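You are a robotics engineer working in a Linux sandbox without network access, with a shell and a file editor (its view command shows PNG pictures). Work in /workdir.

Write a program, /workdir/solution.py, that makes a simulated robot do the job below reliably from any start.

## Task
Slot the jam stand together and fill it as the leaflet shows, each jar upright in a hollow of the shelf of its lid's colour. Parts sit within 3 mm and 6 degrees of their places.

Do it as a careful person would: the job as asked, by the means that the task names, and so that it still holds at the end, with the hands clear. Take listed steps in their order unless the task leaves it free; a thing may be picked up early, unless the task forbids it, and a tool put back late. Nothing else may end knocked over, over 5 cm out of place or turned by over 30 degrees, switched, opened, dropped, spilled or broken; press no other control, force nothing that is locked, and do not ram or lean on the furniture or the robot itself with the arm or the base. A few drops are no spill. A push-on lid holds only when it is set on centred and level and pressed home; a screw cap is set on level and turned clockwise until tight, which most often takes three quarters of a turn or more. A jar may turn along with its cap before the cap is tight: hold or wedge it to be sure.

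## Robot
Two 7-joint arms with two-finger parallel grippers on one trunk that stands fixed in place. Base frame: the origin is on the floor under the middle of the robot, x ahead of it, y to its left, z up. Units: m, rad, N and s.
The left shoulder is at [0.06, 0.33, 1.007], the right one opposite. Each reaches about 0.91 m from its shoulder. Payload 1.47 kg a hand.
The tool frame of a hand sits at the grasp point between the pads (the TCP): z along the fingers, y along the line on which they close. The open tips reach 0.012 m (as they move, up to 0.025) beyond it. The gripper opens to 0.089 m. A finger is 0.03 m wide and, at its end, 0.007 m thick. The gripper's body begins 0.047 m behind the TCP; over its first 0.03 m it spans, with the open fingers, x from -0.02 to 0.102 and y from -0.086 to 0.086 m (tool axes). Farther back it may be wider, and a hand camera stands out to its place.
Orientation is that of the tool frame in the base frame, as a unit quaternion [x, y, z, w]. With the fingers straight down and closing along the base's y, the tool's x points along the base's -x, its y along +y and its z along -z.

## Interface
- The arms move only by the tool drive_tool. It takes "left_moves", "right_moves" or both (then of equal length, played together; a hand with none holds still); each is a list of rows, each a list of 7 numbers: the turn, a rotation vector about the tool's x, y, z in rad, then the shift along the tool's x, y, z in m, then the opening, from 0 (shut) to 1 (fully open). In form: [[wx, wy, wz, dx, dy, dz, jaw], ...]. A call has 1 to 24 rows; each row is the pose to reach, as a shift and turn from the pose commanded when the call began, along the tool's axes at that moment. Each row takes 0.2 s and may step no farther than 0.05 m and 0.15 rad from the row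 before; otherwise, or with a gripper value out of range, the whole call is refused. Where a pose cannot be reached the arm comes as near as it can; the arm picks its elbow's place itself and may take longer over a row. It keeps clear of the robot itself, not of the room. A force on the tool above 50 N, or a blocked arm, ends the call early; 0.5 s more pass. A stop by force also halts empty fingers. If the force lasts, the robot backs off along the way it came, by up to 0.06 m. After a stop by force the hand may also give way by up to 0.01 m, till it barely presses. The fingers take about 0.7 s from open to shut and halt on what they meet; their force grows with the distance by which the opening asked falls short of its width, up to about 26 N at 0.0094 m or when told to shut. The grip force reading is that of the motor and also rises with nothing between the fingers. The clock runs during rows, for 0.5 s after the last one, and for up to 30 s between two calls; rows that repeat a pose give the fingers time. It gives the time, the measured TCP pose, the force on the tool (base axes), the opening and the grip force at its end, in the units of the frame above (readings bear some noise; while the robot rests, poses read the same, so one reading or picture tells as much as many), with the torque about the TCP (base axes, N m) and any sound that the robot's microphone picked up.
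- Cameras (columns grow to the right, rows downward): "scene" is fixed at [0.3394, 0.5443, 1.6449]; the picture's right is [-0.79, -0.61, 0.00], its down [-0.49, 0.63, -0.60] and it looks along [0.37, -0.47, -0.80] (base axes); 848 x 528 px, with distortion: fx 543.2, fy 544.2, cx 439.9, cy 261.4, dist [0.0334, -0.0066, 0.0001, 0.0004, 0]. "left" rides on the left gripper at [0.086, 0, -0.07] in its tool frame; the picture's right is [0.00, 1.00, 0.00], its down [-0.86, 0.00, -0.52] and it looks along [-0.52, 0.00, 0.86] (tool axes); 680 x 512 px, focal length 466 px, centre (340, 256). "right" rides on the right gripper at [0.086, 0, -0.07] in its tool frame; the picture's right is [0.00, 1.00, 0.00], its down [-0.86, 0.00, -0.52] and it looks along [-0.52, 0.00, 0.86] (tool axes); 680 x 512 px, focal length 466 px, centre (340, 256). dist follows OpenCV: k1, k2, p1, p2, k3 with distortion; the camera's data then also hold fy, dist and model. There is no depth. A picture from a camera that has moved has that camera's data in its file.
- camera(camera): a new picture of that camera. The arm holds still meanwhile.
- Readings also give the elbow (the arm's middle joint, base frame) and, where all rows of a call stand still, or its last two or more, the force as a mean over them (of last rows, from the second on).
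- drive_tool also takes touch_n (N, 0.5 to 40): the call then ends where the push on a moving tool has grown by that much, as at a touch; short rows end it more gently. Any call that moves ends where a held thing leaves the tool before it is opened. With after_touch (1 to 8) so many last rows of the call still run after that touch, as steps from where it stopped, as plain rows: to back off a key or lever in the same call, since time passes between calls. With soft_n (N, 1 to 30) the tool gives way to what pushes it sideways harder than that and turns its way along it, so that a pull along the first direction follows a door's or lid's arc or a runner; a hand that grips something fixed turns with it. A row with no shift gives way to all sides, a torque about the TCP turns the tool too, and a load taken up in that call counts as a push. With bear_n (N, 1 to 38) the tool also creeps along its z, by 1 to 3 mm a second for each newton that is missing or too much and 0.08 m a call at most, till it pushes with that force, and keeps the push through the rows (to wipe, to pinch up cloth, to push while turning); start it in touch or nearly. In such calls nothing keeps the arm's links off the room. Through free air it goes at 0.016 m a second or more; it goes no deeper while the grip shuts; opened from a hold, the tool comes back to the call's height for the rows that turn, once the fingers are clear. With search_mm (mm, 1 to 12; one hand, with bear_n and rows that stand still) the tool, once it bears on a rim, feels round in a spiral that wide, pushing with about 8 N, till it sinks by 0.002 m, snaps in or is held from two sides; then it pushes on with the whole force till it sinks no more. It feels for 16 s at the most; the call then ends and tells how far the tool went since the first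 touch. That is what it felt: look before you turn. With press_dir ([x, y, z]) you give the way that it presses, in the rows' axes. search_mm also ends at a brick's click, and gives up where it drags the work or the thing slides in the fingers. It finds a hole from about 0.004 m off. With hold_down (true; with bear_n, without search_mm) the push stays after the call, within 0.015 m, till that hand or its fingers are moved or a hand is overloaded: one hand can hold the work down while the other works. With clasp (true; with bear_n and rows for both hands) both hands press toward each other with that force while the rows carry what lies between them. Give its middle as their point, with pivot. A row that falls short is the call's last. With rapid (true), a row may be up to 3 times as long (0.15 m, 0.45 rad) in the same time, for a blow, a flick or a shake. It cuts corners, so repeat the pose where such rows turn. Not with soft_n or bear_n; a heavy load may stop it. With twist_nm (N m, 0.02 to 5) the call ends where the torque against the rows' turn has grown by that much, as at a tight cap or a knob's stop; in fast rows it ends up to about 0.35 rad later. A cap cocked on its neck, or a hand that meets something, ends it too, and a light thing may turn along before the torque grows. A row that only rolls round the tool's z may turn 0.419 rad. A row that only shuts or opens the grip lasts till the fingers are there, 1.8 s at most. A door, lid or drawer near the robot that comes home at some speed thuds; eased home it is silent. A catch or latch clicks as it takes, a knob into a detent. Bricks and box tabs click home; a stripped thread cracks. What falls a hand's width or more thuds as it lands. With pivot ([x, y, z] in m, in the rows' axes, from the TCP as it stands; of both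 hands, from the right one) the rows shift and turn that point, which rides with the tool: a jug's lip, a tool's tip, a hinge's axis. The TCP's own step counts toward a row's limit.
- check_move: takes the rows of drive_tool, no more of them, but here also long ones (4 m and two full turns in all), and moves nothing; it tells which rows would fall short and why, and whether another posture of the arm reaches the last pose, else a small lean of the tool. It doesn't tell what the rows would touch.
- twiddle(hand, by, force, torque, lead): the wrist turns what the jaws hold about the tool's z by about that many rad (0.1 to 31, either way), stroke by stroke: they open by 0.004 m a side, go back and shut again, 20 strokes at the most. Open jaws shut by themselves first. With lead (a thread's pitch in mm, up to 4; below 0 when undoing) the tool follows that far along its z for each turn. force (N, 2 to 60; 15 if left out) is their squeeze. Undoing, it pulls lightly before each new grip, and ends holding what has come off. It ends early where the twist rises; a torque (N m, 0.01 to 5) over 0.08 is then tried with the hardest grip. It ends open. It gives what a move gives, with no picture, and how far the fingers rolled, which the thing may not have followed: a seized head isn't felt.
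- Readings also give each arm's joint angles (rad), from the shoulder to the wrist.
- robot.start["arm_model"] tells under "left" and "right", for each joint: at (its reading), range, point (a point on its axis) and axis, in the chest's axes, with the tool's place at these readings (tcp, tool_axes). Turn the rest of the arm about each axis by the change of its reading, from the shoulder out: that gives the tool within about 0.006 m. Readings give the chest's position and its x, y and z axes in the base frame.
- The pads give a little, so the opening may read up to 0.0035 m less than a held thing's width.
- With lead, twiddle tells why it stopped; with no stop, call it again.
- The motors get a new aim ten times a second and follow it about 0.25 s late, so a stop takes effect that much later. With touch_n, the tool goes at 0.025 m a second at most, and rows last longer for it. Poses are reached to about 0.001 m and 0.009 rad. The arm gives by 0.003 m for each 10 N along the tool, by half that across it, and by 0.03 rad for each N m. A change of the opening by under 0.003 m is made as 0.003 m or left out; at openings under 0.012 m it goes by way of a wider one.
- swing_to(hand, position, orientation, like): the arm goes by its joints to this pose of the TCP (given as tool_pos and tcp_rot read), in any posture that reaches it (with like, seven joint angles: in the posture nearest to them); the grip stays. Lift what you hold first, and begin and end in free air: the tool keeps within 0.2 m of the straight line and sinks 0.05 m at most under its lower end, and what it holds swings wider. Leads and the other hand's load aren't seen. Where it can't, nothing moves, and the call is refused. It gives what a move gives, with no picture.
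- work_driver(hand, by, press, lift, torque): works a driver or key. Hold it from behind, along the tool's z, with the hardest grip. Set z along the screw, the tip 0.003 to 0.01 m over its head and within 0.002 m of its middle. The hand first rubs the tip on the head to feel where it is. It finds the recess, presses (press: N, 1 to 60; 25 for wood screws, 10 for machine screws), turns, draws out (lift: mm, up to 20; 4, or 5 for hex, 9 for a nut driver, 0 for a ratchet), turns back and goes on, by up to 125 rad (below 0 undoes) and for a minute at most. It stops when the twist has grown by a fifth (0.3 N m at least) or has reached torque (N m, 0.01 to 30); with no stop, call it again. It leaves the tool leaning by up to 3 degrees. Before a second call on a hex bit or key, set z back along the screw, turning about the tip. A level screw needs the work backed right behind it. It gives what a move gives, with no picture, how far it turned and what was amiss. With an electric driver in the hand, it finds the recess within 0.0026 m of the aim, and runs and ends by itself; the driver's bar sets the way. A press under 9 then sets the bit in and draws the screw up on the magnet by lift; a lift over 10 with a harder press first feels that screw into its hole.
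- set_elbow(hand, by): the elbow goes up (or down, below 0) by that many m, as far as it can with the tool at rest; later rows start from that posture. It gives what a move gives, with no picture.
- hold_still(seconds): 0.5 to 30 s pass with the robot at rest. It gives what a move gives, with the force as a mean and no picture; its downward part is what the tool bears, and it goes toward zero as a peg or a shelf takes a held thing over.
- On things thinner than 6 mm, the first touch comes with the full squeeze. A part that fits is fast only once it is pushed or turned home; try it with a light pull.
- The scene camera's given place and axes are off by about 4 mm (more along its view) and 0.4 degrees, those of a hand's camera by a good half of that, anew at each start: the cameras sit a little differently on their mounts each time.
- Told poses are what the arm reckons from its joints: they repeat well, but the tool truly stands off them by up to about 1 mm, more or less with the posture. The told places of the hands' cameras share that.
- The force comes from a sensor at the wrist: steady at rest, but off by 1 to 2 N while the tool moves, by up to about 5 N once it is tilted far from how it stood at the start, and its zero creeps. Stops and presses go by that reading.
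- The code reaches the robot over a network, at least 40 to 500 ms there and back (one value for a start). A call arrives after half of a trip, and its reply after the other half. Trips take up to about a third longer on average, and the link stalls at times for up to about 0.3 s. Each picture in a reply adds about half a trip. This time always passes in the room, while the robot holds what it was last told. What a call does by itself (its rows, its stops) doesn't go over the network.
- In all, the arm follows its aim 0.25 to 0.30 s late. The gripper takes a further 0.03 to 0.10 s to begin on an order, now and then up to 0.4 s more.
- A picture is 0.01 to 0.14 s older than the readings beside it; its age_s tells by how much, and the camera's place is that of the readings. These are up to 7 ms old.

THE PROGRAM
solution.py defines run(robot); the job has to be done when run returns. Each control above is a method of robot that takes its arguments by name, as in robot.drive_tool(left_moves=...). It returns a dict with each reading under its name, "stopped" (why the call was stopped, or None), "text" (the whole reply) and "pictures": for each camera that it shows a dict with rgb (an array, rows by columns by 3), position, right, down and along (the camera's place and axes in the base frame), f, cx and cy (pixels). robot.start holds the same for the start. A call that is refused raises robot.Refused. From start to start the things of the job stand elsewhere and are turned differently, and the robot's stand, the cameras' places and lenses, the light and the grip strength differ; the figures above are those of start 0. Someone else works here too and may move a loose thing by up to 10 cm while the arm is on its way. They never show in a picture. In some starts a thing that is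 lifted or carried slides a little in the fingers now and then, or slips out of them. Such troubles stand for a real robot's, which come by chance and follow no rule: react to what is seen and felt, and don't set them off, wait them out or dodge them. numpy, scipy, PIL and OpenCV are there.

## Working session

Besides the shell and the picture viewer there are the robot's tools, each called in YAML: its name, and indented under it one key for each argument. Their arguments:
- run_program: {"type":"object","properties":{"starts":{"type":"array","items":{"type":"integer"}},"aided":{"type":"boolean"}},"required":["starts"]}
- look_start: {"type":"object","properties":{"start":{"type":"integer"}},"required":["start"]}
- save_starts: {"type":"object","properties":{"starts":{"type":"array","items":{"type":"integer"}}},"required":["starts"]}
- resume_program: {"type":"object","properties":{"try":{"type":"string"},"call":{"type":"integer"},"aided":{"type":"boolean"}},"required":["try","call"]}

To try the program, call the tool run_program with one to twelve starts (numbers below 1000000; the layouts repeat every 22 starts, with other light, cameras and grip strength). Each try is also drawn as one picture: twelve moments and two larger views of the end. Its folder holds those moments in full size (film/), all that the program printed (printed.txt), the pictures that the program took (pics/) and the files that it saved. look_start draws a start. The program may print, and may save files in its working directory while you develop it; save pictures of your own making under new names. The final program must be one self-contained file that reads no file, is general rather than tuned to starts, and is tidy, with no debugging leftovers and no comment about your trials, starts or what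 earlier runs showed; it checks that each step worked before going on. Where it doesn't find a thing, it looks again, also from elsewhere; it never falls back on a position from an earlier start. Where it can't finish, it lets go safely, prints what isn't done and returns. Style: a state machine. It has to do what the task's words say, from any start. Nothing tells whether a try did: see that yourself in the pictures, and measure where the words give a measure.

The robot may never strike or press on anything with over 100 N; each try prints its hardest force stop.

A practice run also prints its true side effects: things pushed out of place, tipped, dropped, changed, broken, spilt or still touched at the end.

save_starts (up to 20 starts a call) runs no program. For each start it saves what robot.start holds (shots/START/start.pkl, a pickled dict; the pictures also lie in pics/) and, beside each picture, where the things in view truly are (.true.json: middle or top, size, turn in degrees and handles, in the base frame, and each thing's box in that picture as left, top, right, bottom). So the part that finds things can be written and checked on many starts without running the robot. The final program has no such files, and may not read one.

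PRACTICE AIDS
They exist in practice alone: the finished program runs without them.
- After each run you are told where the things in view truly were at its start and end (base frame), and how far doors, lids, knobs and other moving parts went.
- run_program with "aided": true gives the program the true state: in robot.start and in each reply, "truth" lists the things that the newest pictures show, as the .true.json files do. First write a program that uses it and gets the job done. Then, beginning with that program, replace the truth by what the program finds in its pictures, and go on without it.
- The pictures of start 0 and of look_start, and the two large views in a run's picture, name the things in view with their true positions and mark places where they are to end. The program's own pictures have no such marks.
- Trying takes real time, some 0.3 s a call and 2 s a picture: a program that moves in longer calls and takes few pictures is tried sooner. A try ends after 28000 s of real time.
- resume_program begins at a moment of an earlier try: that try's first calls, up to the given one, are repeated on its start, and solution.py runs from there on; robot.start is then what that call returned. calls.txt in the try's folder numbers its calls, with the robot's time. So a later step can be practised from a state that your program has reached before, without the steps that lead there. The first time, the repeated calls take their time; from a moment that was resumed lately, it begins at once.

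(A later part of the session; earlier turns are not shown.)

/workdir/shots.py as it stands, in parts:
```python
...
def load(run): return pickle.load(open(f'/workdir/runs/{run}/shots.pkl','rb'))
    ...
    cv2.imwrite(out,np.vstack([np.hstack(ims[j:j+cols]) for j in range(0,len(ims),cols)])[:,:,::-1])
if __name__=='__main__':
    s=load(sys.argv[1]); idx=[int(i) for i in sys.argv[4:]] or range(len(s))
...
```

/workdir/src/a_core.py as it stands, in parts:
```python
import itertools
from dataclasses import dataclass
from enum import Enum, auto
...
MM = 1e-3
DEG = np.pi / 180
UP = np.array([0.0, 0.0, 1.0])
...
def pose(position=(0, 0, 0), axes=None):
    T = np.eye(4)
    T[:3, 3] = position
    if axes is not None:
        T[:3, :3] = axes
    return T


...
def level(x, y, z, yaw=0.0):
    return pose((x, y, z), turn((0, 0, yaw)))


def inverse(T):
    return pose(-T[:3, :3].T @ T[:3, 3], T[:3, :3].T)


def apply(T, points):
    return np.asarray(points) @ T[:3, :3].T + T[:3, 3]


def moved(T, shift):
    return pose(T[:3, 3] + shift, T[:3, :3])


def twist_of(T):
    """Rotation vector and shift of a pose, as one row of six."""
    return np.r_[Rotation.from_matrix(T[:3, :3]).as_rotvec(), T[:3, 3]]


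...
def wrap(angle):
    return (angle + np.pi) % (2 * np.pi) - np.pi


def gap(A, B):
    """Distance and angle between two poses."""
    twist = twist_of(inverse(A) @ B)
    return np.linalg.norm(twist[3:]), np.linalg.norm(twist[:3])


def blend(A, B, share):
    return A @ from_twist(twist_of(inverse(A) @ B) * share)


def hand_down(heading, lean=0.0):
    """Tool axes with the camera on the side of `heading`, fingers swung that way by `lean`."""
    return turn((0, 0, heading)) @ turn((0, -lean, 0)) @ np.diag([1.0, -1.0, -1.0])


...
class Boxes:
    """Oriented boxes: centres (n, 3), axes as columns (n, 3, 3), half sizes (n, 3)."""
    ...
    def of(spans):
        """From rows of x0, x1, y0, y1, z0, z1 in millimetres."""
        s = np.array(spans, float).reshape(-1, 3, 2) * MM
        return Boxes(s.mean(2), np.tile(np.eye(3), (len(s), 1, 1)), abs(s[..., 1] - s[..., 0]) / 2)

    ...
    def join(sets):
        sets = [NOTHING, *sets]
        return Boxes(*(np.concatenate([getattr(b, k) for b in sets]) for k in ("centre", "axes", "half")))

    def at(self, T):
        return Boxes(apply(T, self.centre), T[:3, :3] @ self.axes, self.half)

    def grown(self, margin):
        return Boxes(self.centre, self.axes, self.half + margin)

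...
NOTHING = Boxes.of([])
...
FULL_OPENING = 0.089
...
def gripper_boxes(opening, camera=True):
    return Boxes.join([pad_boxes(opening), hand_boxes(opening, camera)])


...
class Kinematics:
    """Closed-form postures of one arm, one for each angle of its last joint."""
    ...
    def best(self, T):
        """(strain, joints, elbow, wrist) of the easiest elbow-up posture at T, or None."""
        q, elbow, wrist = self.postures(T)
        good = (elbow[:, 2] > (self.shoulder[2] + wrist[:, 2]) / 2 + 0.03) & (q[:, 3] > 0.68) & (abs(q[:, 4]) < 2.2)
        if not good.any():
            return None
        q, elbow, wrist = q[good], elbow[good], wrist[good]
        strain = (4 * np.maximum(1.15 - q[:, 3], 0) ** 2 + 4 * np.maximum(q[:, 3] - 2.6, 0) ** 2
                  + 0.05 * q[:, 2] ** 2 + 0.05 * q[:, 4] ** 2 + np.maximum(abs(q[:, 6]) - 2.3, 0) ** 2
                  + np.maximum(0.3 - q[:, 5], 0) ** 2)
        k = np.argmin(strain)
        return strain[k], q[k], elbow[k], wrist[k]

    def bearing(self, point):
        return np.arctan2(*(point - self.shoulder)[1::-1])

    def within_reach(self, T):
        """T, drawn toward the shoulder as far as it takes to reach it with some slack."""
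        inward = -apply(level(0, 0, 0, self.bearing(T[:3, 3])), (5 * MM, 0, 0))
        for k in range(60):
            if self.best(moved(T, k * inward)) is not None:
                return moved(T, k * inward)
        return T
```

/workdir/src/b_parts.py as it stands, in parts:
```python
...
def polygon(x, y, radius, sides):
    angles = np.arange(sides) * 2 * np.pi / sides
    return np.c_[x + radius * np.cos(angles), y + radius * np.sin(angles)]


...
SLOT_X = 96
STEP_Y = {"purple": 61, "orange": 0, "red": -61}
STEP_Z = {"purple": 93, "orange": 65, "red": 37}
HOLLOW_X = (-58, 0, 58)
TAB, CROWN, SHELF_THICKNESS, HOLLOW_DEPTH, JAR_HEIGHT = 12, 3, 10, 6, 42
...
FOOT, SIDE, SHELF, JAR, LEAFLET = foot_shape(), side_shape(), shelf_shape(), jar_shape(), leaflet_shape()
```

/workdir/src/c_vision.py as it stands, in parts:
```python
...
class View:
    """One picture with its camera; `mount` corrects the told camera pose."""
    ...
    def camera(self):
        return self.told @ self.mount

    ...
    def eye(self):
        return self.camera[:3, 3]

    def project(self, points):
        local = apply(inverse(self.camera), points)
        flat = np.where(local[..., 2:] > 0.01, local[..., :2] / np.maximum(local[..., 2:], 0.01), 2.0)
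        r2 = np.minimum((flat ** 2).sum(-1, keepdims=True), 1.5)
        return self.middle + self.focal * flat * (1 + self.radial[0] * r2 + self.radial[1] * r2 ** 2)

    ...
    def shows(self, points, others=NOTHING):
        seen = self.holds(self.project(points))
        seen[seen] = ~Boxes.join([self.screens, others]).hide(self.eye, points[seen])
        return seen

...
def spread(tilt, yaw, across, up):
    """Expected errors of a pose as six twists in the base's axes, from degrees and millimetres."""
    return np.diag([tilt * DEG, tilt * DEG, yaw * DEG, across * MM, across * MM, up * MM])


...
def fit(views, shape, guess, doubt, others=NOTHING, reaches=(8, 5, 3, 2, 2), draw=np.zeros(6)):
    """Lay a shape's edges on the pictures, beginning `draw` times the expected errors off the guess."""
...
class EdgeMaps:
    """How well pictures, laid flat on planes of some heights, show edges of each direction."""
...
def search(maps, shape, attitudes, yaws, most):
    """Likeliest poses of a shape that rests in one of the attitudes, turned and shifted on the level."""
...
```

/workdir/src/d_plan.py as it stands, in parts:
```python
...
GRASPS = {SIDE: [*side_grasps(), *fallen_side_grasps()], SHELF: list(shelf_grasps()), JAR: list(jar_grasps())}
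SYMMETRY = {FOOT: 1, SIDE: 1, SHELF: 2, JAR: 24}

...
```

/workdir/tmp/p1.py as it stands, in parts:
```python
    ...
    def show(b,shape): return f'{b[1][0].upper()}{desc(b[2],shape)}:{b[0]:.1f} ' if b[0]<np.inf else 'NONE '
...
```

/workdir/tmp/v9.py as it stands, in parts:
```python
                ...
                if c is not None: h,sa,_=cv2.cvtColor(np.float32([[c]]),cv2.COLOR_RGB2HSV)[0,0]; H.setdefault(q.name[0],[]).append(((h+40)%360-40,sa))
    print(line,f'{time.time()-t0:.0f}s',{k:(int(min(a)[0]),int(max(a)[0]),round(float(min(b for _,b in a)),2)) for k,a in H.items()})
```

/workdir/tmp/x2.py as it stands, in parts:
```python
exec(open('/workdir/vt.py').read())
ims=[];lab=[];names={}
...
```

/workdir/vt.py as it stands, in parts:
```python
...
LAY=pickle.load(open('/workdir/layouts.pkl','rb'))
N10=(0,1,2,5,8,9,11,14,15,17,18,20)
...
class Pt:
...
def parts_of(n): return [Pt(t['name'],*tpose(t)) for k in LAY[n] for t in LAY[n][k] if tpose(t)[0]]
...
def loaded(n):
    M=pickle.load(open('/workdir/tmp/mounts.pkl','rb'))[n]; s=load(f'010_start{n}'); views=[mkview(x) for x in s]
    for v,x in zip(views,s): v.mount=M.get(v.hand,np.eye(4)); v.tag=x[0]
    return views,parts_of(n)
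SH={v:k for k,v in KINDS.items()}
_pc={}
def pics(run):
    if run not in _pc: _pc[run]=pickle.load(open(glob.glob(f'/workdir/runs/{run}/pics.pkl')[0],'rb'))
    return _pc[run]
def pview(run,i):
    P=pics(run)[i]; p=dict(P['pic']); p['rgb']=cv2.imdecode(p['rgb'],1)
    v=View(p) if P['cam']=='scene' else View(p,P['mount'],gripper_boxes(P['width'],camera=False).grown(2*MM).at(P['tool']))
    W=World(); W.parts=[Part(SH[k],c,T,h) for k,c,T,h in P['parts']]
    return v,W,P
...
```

View /workdir/tmp/a.png

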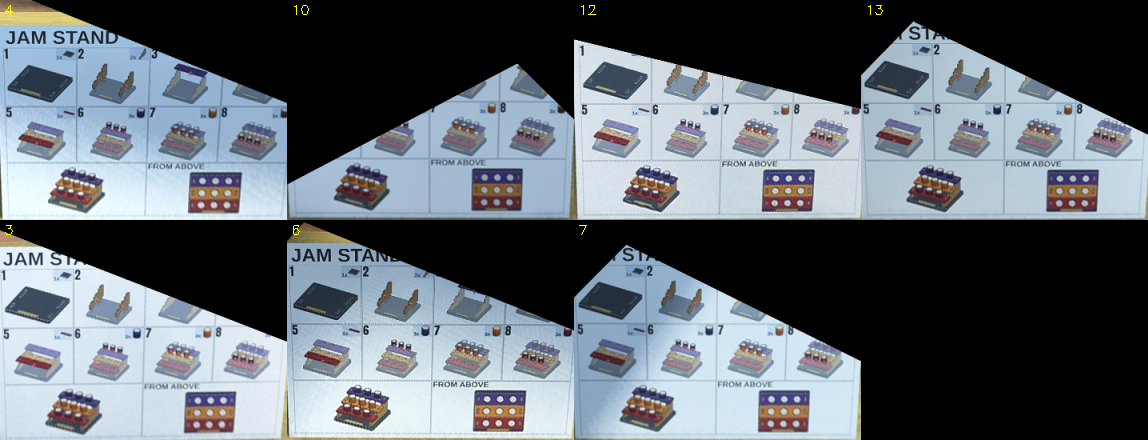

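```bash
cd /workdir && sed -n '/^class EdgeMaps/,$p' old/src_012/c_vision.py | grep -n -i "cell" | head -8
cat > src/e_arm.py <<'E'


# ---------------------------------------------------------------- one arm

class Setback(Exception):
    """A step has not worked out."""


def require(condition, trouble):
    if not condition:
        raise Setback(trouble)


class Arm:
    """Drives one arm and keeps its readings; `aim` is the pose last commanded, `grip` the width of its load."""

    def __init__(self, robot, hand):
        self.robot, self.hand = robot, hand
        self.kinematics = Kinematics(robot.start["arm_model"][hand], np.array(robot.start["chest position"]))
        side = np.sign(self.kinematics.shoulder[1])
        self.rest = pose((0.33, 0.58 * side, 1.15), hand_down(0.7 * side))
        self.mount, self.calibrated = np.eye(4), False
        self.note(robot.start)
        self.aim, self.opening, self.grip = self.pose, FULL_OPENING, None
        self.first_view = View(robot.start["pictures"][hand])
        self.camera_place = inverse(self.pose) @ self.first_view.told

    def note(self, reply):
        place, quaternion, self.width, self.joints = (
            reply[f"{self.hand}_{name}"] for name in ("tool_pos", "tcp_rot", "gripper_width", "joint angles"))
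        self.pose = pose(place, Rotation.from_quat(quaternion).as_matrix())

    def holding(self):
        return self.grip is not None and abs(self.width - self.grip) < 4 * MM

    def drive(self, waypoints, pace=0.04, **touch):
        """Move through the poses, or only up to a touch where one is asked for."""
        path = []
        for A, B in zip([self.aim, *waypoints], waypoints):
            distance, angle = gap(A, B)
            count = int(max(distance / pace, angle / 0.14)) + 1
            path += [blend(A, B, (k + 1) / count) for k in range(count)]
        for first in range(0, len(path), 24):
            leg = path[first:first + 24]
            rows = [[*twist_of(inverse(self.aim) @ T).tolist(), self.opening / FULL_OPENING] for T in leg]
            reply = self.robot.drive_tool(**{f"{self.hand}_moves": rows}, **touch)
            self.note(reply)
            passed = (blend(A, B, k / 50) for A, B in zip([self.aim, *leg], leg) for k in range(51))
            self.aim = min(passed, key=self.distance) if reply["stopped"] else leg[-1]
            if self.distance(self.aim) > 8 * MM:
                self.aim = self.pose
                require(reply["stopped"], "the arm fell short")
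            require(self.grip is None or self.holding(), "the part left the fingers")
            if reply["stopped"]:
                require(touch, "the move was stopped")
                return

    def distance(self, T):
        return np.dot(gap(T, self.pose), (1, 0.1))

    def shift(self, vector, **options):
        self.drive([moved(self.aim, vector)], **options)

    def rise(self, height):
        steps = np.linspace(0, height, 2 + int(height / 0.03))[1:]
        self.drive([self.kinematics.within_reach(moved(self.aim, step * UP)) for step in steps])

    def set_opening(self, opening):
        self.opening, self.grip = opening, None
        self.drive([self.aim, self.aim])

    def swing(self, T, joints):
        """Go by the joints to a pose that is given in absolute terms; False if the robot refuses."""
        try:
            self.note(self.robot.swing_to(hand=self.hand, position=T[:3, 3].tolist(), like=list(map(float, joints)),
                                          orientation=Rotation.from_matrix(T[:3, :3]).as_quat().tolist()))
        except self.robot.Refused:
            return False
        self.aim = T if self.distance(T) < 8 * MM else self.pose
        return True

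    def settle(self):
        """Command the aim anew, so that no error of relative moves remains."""
        self.swing(self.aim, self.joints)

    def twisted(self):
        posture = self.kinematics.best(self.aim)
        return posture is None or abs(posture[1] - self.joints).max() > 1.6

    def outlook(self, tool, picture=None):
        """The camera's view from a tool pose; without a picture it only tells what would show."""
        view = copy.copy(self.first_view) if picture is None else View(picture)
        if picture is None:
            view.told = tool @ self.camera_place
        view.mount, view.screens = self.mount, gripper_boxes(self.width, camera=False).grown(2 * MM).at(tool)
        return view

    def look(self):
        return self.outlook(self.pose, self.robot.camera(camera=self.hand)["pictures"][self.hand])
E
python3 - <<'E'
import re
s=open('/workdir/src/a_core.py').read()
s=s.replace("import itertools\n","import copy\nimport itertools\nfrom collections import Counter\n")
old=s[s.index("    def within_reach"):]
new='''    def within_reach(self, T):
        """T, drawn toward the middle of the arm's range as far as it takes to reach it with some slack."""
        radius = np.linalg.norm((T[:3, 3] - self.shoulder)[:2])
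        outward = apply(level(0, 0, 0, self.bearing(T[:3, 3])), (1, 0, 0))
        for shift in np.arange(0, 0.48 - radius, np.copysign(5 * MM, 0.48 - radius)):
            if self.best(moved(T, shift * outward)) is not None:
                return moved(T, shift * outward)
        return T
'''
s=s.replace(old,new)
s=s.replace('''        good = (elbow[:, 2] > (self.shoulder[2] + wrist[:, 2]) / 2 + 0.03) & (q[:, 3] > 0.68) & (abs(q[:, 4]) < 2.2)
''','''        good = elbow[:, 2] > (self.shoulder[2] + wrist[:, 2]) / 2 + 0.03
        good &= (q[:, 3] > 0.68) & (q[:, 3] < 2.8) & (abs(q[:, 4]) < 2.2)
''')
open('/workdir/src/a_core.py','w').write(s)
E
cat > src/f_world.py <<'E'


# ---------------------------------------------------------------- what is known of the table

TABLE_Z = 0.75
TABLE = Boxes.of([(100, 1500, -1200, 1200, 700, TABLE_Z / MM)])
WORK_AREA = np.array([(0.22, -0.8), (1.0, 0.65)])
KINDS = {FOOT: "foot", SIDE: "side", SHELF: "shelf", JAR: "jar", LEAFLET: "leaflet"}
KIT = [(FOOT, None), *((SHELF, colour) for colour in STEP_Y), *2 * [(SIDE, None)],
       *3 * [(JAR, colour) for colour in STEP_Y]]
REST_HEIGHT = {FOOT: 20 * MM, SIDE: 18 * MM, SHELF: 23 * MM, JAR: 47 * MM, LEAFLET: 3 * MM}
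SURE = {FOOT: 0.72, SIDE: 0.68, SHELF: 0.68, JAR: 0.58, LEAFLET: 0.55}
HUES = {"red": 4, "orange": 43, "purple": 255}


@dataclass(eq=False)
class Part:
    shape: Shape
    colour: str
    pose: np.ndarray
    held: bool = False

    def __str__(self):
        return " ".join(filter(None, (self.colour, KINDS[self.shape])))


@dataclass(eq=False)
class Seat:
    """A place in the stand, in the foot's frame."""
    shape: Shape
    colour: str
    place: np.ndarray
    part: Part = None


def leaflet_seats():
    """The stand's places in the order of the leaflet."""
    seats = [Seat(SIDE, None, level(x * MM, 0, 0)) for x in (-SLOT_X, SLOT_X)]
    tops = {colour: level(0, y * MM, (STEP_Z[colour] + SHELF_THICKNESS) * MM) for colour, y in STEP_Y.items()}
    seats += [Seat(SHELF, colour, top) for colour, top in tops.items()]
    seats += [Seat(JAR, colour, top @ level(x * MM, 0, (JAR_HEIGHT - HOLLOW_DEPTH) * MM))
              for colour, top in tops.items() for x in HOLLOW_X]
    return seats


def tint(views, T, points):
    """Median colour of points of a top face, or None where they are hidden."""
    points = apply(T, np.c_[points, np.zeros(len(points))] * MM)
    pixels = [view.project(points[view.shows(points)]).round().astype(int) for view in views]
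    colours = np.concatenate([view.rgb[at[:, 1], at[:, 0]] for view, at in zip(views, pixels)])
    return np.median(colours, axis=0) if len(colours) > 5 else None


def colour_of(views, shape, T):
    """The colour of a shelf or of a jar's lid round its white label, or None if it has none of the kit's."""
    if shape not in (SHELF, JAR):
        return None
    ring = polygon(0, 0, 16.8, 40) if shape is JAR else np.vstack([polygon(x, 0, 24, 16) for x in HOLLOW_X])
    rgb, label = tint(views, T, ring), tint(views, T, polygon(0, 0, 12.5, 40))
    if rgb is None or shape is JAR and (label is None or label.min() < 1.15 * rgb.min()):
        return None
    hue, saturation, _ = cv2.cvtColor(np.float32([[rgb]]), cv2.COLOR_RGB2HSV)[0, 0]
    colour = min(HUES, key=lambda name: abs(wrap((hue - HUES[name]) * DEG)))
    return colour if saturation > 0.15 and abs(wrap((hue - HUES[colour]) * DEG)) < 40 * DEG else None


def at_rest(shape):
    return level(0, 0, TABLE_Z + REST_HEIGHT[shape])


class World:
    def __init__(self):
        self.parts = []
        self.seats = leaflet_seats()

    @property
    def foot(self):
        return next((part for part in self.parts if part.shape is FOOT), None)

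    def missing(self):
        return list((Counter(KIT) - Counter((part.shape, part.colour) for part in self.parts)).elements())

    def solids(self, *but):
        return Boxes.join([TABLE] + [part.shape.boxes.at(part.pose) for part in self.parts if part not in but])

    def cover(self, part):
        """All that may hide a part; a standing side has its tabs in slots."""
        standing = part.shape is SIDE and not part.held and part.pose[2, 2] > 0.98
        return Boxes.join([self.solids(part), Boxes.of(standing * [(-20, 20, -85, 85, -18, -0.5)]).at(part.pose)])

    def candidates(self, maps, shape, attitudes, doubt):
        """(support, count, part) for the places at which the pictures may show a shape."""
        step = 360 if shape is JAR else 3
        yaws = np.arange(-140, -40, 2) if shape is LEAFLET else np.arange(0, 360 / SYMMETRY[shape], step)
        for T in search(maps, shape, attitudes, yaws * DEG, 24 if shape is JAR else 12):
            part = Part(shape, None, T)
            seen = fit(maps.views, shape, T, doubt, self.cover(part), (6, 4, 3, 2))
            part.pose, part.colour = seen.pose, colour_of(maps.views, shape, seen.pose)
            yield seen.support, seen.count, part
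E
sed -i 's/^SYMMETRY = {FOOT: 1, SIDE: 1, SHELF: 2, JAR: 24}/SYMMETRY = {FOOT: 1, SIDE: 1, SHELF: 2, JAR: 24}/' src/d_plan.py
mv src/g_job.py old/g_job_tmp.py
cat > tmp/x3.py <<'E'
exec(open('/workdir/vt.py').read())
def sets():
    for n in N10:
        views,parts=loaded(n); yield f'010_{n}',{h:[v for v in views if v.tag in('survey','calib') and v.hand==h] for h in('left','right')},parts,n
    for r in '011_1 011_4 011_5 011_8 012_2 012_6 012_7 012_9 012_10 012_11 012_12 012_13 012_15 012_18'.split():
        run=r.replace('_','_start'); P=pics(run); n=int(r[4:])
        M={p['cam']:p['mount'] for p in P if p['cam']!='scene'}; V={'left':[],'right':[]}
        for i,p in enumerate(P[:10]):
            if p['state']=='survey': v=pview(run,i)[0]; v.mount=M[p['cam']]; V[p['cam']].append(v)
        _pc.clear(); yield r,V,parts_of(n),n
if __name__=='__main__':
  sh=SH[sys.argv[1]]
  for name,V,parts,n in sets():
    if sh is LEAFLET:
        if 'leaflet' not in LAY[n]: continue
        t=LAY[n]['leaflet'][0]; parts=[Pt('',LEAFLET,level(*t['centre'][:2],.753,t['yaw']*DEG)@level(0,-.095,0))]
    line=name; t0=time.time()
    for h,vs in V.items():
        if not vs: continue
        maps=EdgeMaps(vs,WORK_AREA,(4 if sh is LEAFLET else 2)*MM,.3 if sh is LEAFLET else .02 if sh is JAR else .16,NOTHING); tr=[];fa=[]
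        for s,c,p in World().candidates(maps,sh,[at_rest(sh)],spread(.3,2,4,.5)):
            d=min(gap(q.pose,p.pose)[0]+(gap(q.pose,p.pose)[1]*.05 if sh is SIDE else 0) for q in parts if q.shape is sh)
            if d<(.02 if sh is LEAFLET else .006): tr.append((s,c,p.colour))
            elif sh is not JAR or p.colour: fa.append((s,c,p.colour))
        f=lambda l:' '.join(f'{s*100:.0f}/{c}'+('?' if sh is JAR and not k else '') for s,c,k in l)
        line+=f'  {h[0].upper()} T{len(tr)}: '+f(sorted(tr,key=lambda a:a[0])[:3])+' F: '+f(sorted(fa,key=lambda a:-a[0])[:2])
    print(line,f'{time.time()-t0:.0f}s')
E
sed -i 's/Boxes.of(standing \* \[(-20, 20, -85, 85, -18, -0.5)\])/Boxes.of([(-20, 20, -85, 85, -18, -0.5)] if standing else [])/' src/f_world.py
(python3 tmp/x3.py side > tmp/o1.txt 2>&1 & python3 tmp/x3.py leaflet > tmp/o2.txt 2>&1; python3 tmp/x3.py jar > tmp/o3.txt 2>&1; wait); cat tmp/o1.txt tmp/o2.txt tmp/o3.txt
```

```text
6:        self.xy = np.stack(np.meshgrid(*(np.arange(a, b, CELL) for a, b in zip(low, high)), indexing="ij"), -1)
13:        blur = 0.4 * CELL * view.focal[0] / max(view.eye[2] - z, 0.05)
41:    rim = int(np.linalg.norm(edges.point[:, :2], axis=1).max() / CELL) + 2
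42:    maps = EdgeMaps(views, np.array(low) - rim * CELL, np.array(high) + rim * CELL, others)
49:        cells = np.round(turned.point[:, :2] / CELL).astype(int) + rim
51:        for (i, j), z, sector, tone in zip(cells, turned.point[:, 2].round(3), sectors, turned.tone.tolist()):
010_0  L T2: 81/854 89/936 F: 34/189 34/249  R T2: 75/291 89/391 F: 53/159 48/139 17s
010_1  L T2: 83/903 87/907 F: 44/172 43/104  R T0:  F: 61/120 59/84 14s
010_2  L T2: 83/682 83/854 F: 38/64 33/549  R T1: 87/260 F: 49/153 48/252 13s
010_5  L T2: 77/923 86/999 F: 33/240 32/124  R T2: 73/324 82/535 F: 47/165 46/128 13s
010_8  L T2: 87/989 91/1020 F: 43/193 41/139  R T1: 88/537 F: 47/117 47/170 14s
010_9  L T2: 87/876 89/937 F: 47/875 36/310  R T1: 81/519 F: 47/173 44/149 15s
010_11  L T2: 85/933 92/1027 F: 36/332 34/438  R T2: 80/215 88/449 F: 45/118 45/134 16s
010_14  L T2: 85/1025 91/1085 F: 55/93 52/121  R T2: 74/271 93/217 F: 59/113 46/185 14s
010_15  L T2: 87/772 89/674 F: 45/251 38/283  R T2: 77/390 84/629 F: 55/182 52/153 15s
010_17  L T2: 88/999 88/1007 F: 43/85 39/120  R T1: 84/368 F: 38/78 38/256 14s
010_18  L T2: 78/687 85/808 F: 40/184 34/285  R T2: 75/544 77/344 F: 46/203 44/187 14s
010_20  L T2: 86/909 89/1186 F: 40/180 38/119  R T0:  F: 46/66 46/171 13s
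011_1  L T2: 81/231 87/200 F: 42/134 38/96  R T0:  F: 58/79 54/254 15s
011_4  L T2: 79/510 85/702 F: 49/482 40/565  R T0:  F: 43/557 37/182 15s
011_5  L T2: 72/359 81/616 F: 44/392 41/249  R T2: 76/355 81/580 F: 54/98 44/166 15s
011_8  L T2: 80/474 90/703 F: 42/138 42/281  R T1: 83/579 F: 55/170 49/164 15s
012_2  L T2: 71/406 83/613 F: 45/212 43/398  R T1: 87/285 F: 54/305 51/261 15s
012_6  L T2: 82/471 86/672 F: 52/128 41/185  R T1: 78/407 F: 44/142 38/97 15s
012_7  L T2: 83/990 84/929 F: 44/108 42/184  R T0:  F: 46/153 44/126 16s
012_9  L T2: 80/328 84/550 F: 50/345 44/220  R T0:  F: 86/141 83/126 17s
012_10  L T2: 79/409 88/711 F: 37/323 36/456  R T2: 66/229 80/444 F: 48/81 45/159 16s
012_11  L T2: 81/286 91/313 F: 56/174 47/199  R T2: 78/195 87/394 F: 49/148 45/213 16s
012_12  L T2: 82/496 87/715 F: 45/183 44/498  R T1: 80/667 F: 41/191 37/189 16s
012_13  L T2: 82/353 84/347 F: 53/135 46/211  R T1: 82/267 F: 41/176 39/124 15s
012_15  L T2: 87/756 89/622 F: 55/400 46/233  R T2: 76/427 84/702 F: 47/111 46/183 14s
012_18  L T0:  F: 39/174 29/666  R T2: 76/411 78/649 F: 43/171 43/171 16s
010_0  L T2: 25/190 70/164 F: 39/201 30/462  R T3: 23/241 27/245 94/243 F: 52/230 51/225 2s
010_1  L T1: 67/400 F: 59/250 59/248  R T2: 58/247 72/241 F: 44/221 38/269 2s
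010_2  L T2: 26/329 66/308 F: 33/205 29/218  R T2: 32/373 41/363 F: 44/266 42/307 2s
010_5  L T2: 86/200 95/211 F: 38/125 31/510  R T2: 24/213 66/217 F: 30/362 29/220 2s
010_8  L T1: 36/335 F: 36/246 27/274  R T2: 22/218 23/228 F: 49/200 49/173 2s
010_9  L T2: 23/223 70/204 F: 38/138 28/256  R T2: 30/269 95/270 F: 66/218 59/240 2s
010_11  L T2: 32/198 75/184 F: 32/362 31/387  R T2: 45/285 49/289 F: 31/371 30/396 2s
010_14  L T1: 99/228 F: 58/115 52/128  R T2: 37/368 40/371 F: 50/297 48/332 2s
010_15  L T0:  F: 57/297 35/328  R T2: 51/278 57/282 F: 48/256 44/248 2s
010_17  L T1: 54/284 F: 35/325 32/359  R T1: 96/310 F: 53/240 47/228 2s
010_20  L T2: 29/160 54/145 F: 41/103 34/188  R T2: 27/274 47/277 F: 34/404 33/365 2s
011_1  L T1: 64/324 F: 40/285 35/162  R T2: 41/232 58/230 F: 43/264 38/242 1s
011_4  L T1: 58/305 F: 36/173 33/316  R T2: 32/281 94/274 F: 47/225 39/328 1s
011_5  L T2: 28/181 79/162 F: 60/67 42/92  R T2: 25/220 65/223 F: 36/226 31/211 1s
011_8  L T2: 21/233 69/248 F: 39/147 35/208  R T2: 25/241 84/235 F: 54/213 52/176 1s
012_2  L T1: 56/255 F: 33/178 32/193  R T2: 25/380 39/393 F: 61/233 50/274 1s
012_6  L T1: 57/268 F: 37/278 36/201  R T1: 68/257 F: 49/216 28/227 1s
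012_7  L T2: 33/228 50/221 F: 47/156 41/307  R T1: 58/173 F: 42/362 38/375 1s
012_9  L T2: 29/153 63/131 F: 34/120 33/202  R T0:  F: 43/611 27/576 2s
012_10  L T1: 89/136 F: 64/57 44/68  R T1: 58/243 F: 51/228 49/239 1s
012_11  L T2: 32/79 64/63 F: 35/98 29/371  R T2: 46/291 51/293 F: 32/390 31/300 1s
012_12  L T2: 38/231 48/219 F: 34/453 32/417  R T2: 59/276 90/286 F: 44/230 34/291 2s
012_13  L T2: 39/174 43/158 F: 38/144 31/209  R T2: 23/203 59/208 F: 33/384 31/225 1s
012_15  L T0:  F: 45/285 36/277  R T1: 96/273 F: 59/250 49/245 2s
010_0  L T0:  F: 52/524 41/517  R T9: 83/258 85/236 86/252 F: 55/60 1s
010_1  L T1: 78/40? F: 57/406 44/113  R T9: 86/305 90/462 90/403 F:  1s
010_2  L T0:  F: 55/407 41/460  R T9: 81/118 85/118 86/139 F: 48/56 46/118 2s
010_5  L T0:  F: 57/508 37/580  R T9: 68/238 70/154 72/247 F: 57/119 49/120 2s
010_8  L T0:  F: 53/523 38/581  R T9: 84/192 86/238 86/381 F: 30/47 1s
010_9  L T1: 88/58 F: 50/525 39/69  R T9: 68/238 76/198 80/237 F:  1s
010_11  L T0:  F: 50/524 37/582  R T9: 68/171 71/133 72/191 F: 59/118 58/119 2s
010_14  L T0:  F: 53/524 42/577  R T9: 77/132 79/115 84/244 F: 57/119 51/120 2s
010_15  L T0:  F: 38/431 33/449  R T7: 78/93 79/180 80/120 F: 67/118 61/119 1s
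010_17  L T0:  F: 61/509 39/578  R T9: 69/207 70/291 73/250 F:  1s
010_18  L T0:  F: 34/72 28/488  R T8: 0/0? 66/152 67/159 F: 58/118 57/118 1s
010_20  L T0:  F: 55/523 39/52  R T9: 60/192 64/274 65/197 F: 59/119 52/119 2s
011_1  L T0:  F: 55/407 43/469  R T9: 89/319 91/298 91/330 F:  1s
011_4  L T0:  F: 44/471 42/502  R T9: 79/248 83/210 83/314 F: 31/112 2s
011_5  L T0:  F: 56/119 50/525  R T9: 68/233 70/172 71/221 F: 54/120 53/131 2s
011_8  L T0:  F: 52/499 50/58  R T9: 84/193 84/206 85/320 F:  2s
012_2  L T0:  F: 35/65  R T9: 79/131 81/118 87/157 F: 43/118 43/119 1s
012_6  L T2: 84/69 85/110 F: 57/500 46/469  R T9: 67/259 67/250 71/281 F: 33/63 2s
012_7  L T5: 68/52? 72/89 74/119 F: 53/522 44/470  R T9: 77/346 81/236 85/337 F: 37/55 35/86 2s
012_9  L T1: 87/64 F: 52/119 50/517  R T9: 55/600 71/595 72/595 F:  2s
012_10  L T0:  F: 51/528 50/495  R T9: 65/223 65/156 69/204 F: 54/119 54/119 2s
012_11  L T0:  F: 56/524 45/581  R T9: 70/145 71/202 74/130 F: 57/119 56/119 2s
012_12  L T0:  F: 52/523 44/470  R T9: 64/191 67/258 72/175 F:  2s
012_13  L T5: 71/53? 86/119 86/103 F: 56/407 36/466  R T9: 81/237 81/236 82/326 F:  2s
012_15  L T0:  F: 38/449 38/453  R T9: 72/15? 77/89 82/117 F: 63/119 62/119 2s
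012_18  L T0:  F: 46/326 38/459  R T9: 49/34? 72/158 74/119 F: 57/137 57/118 2s
```

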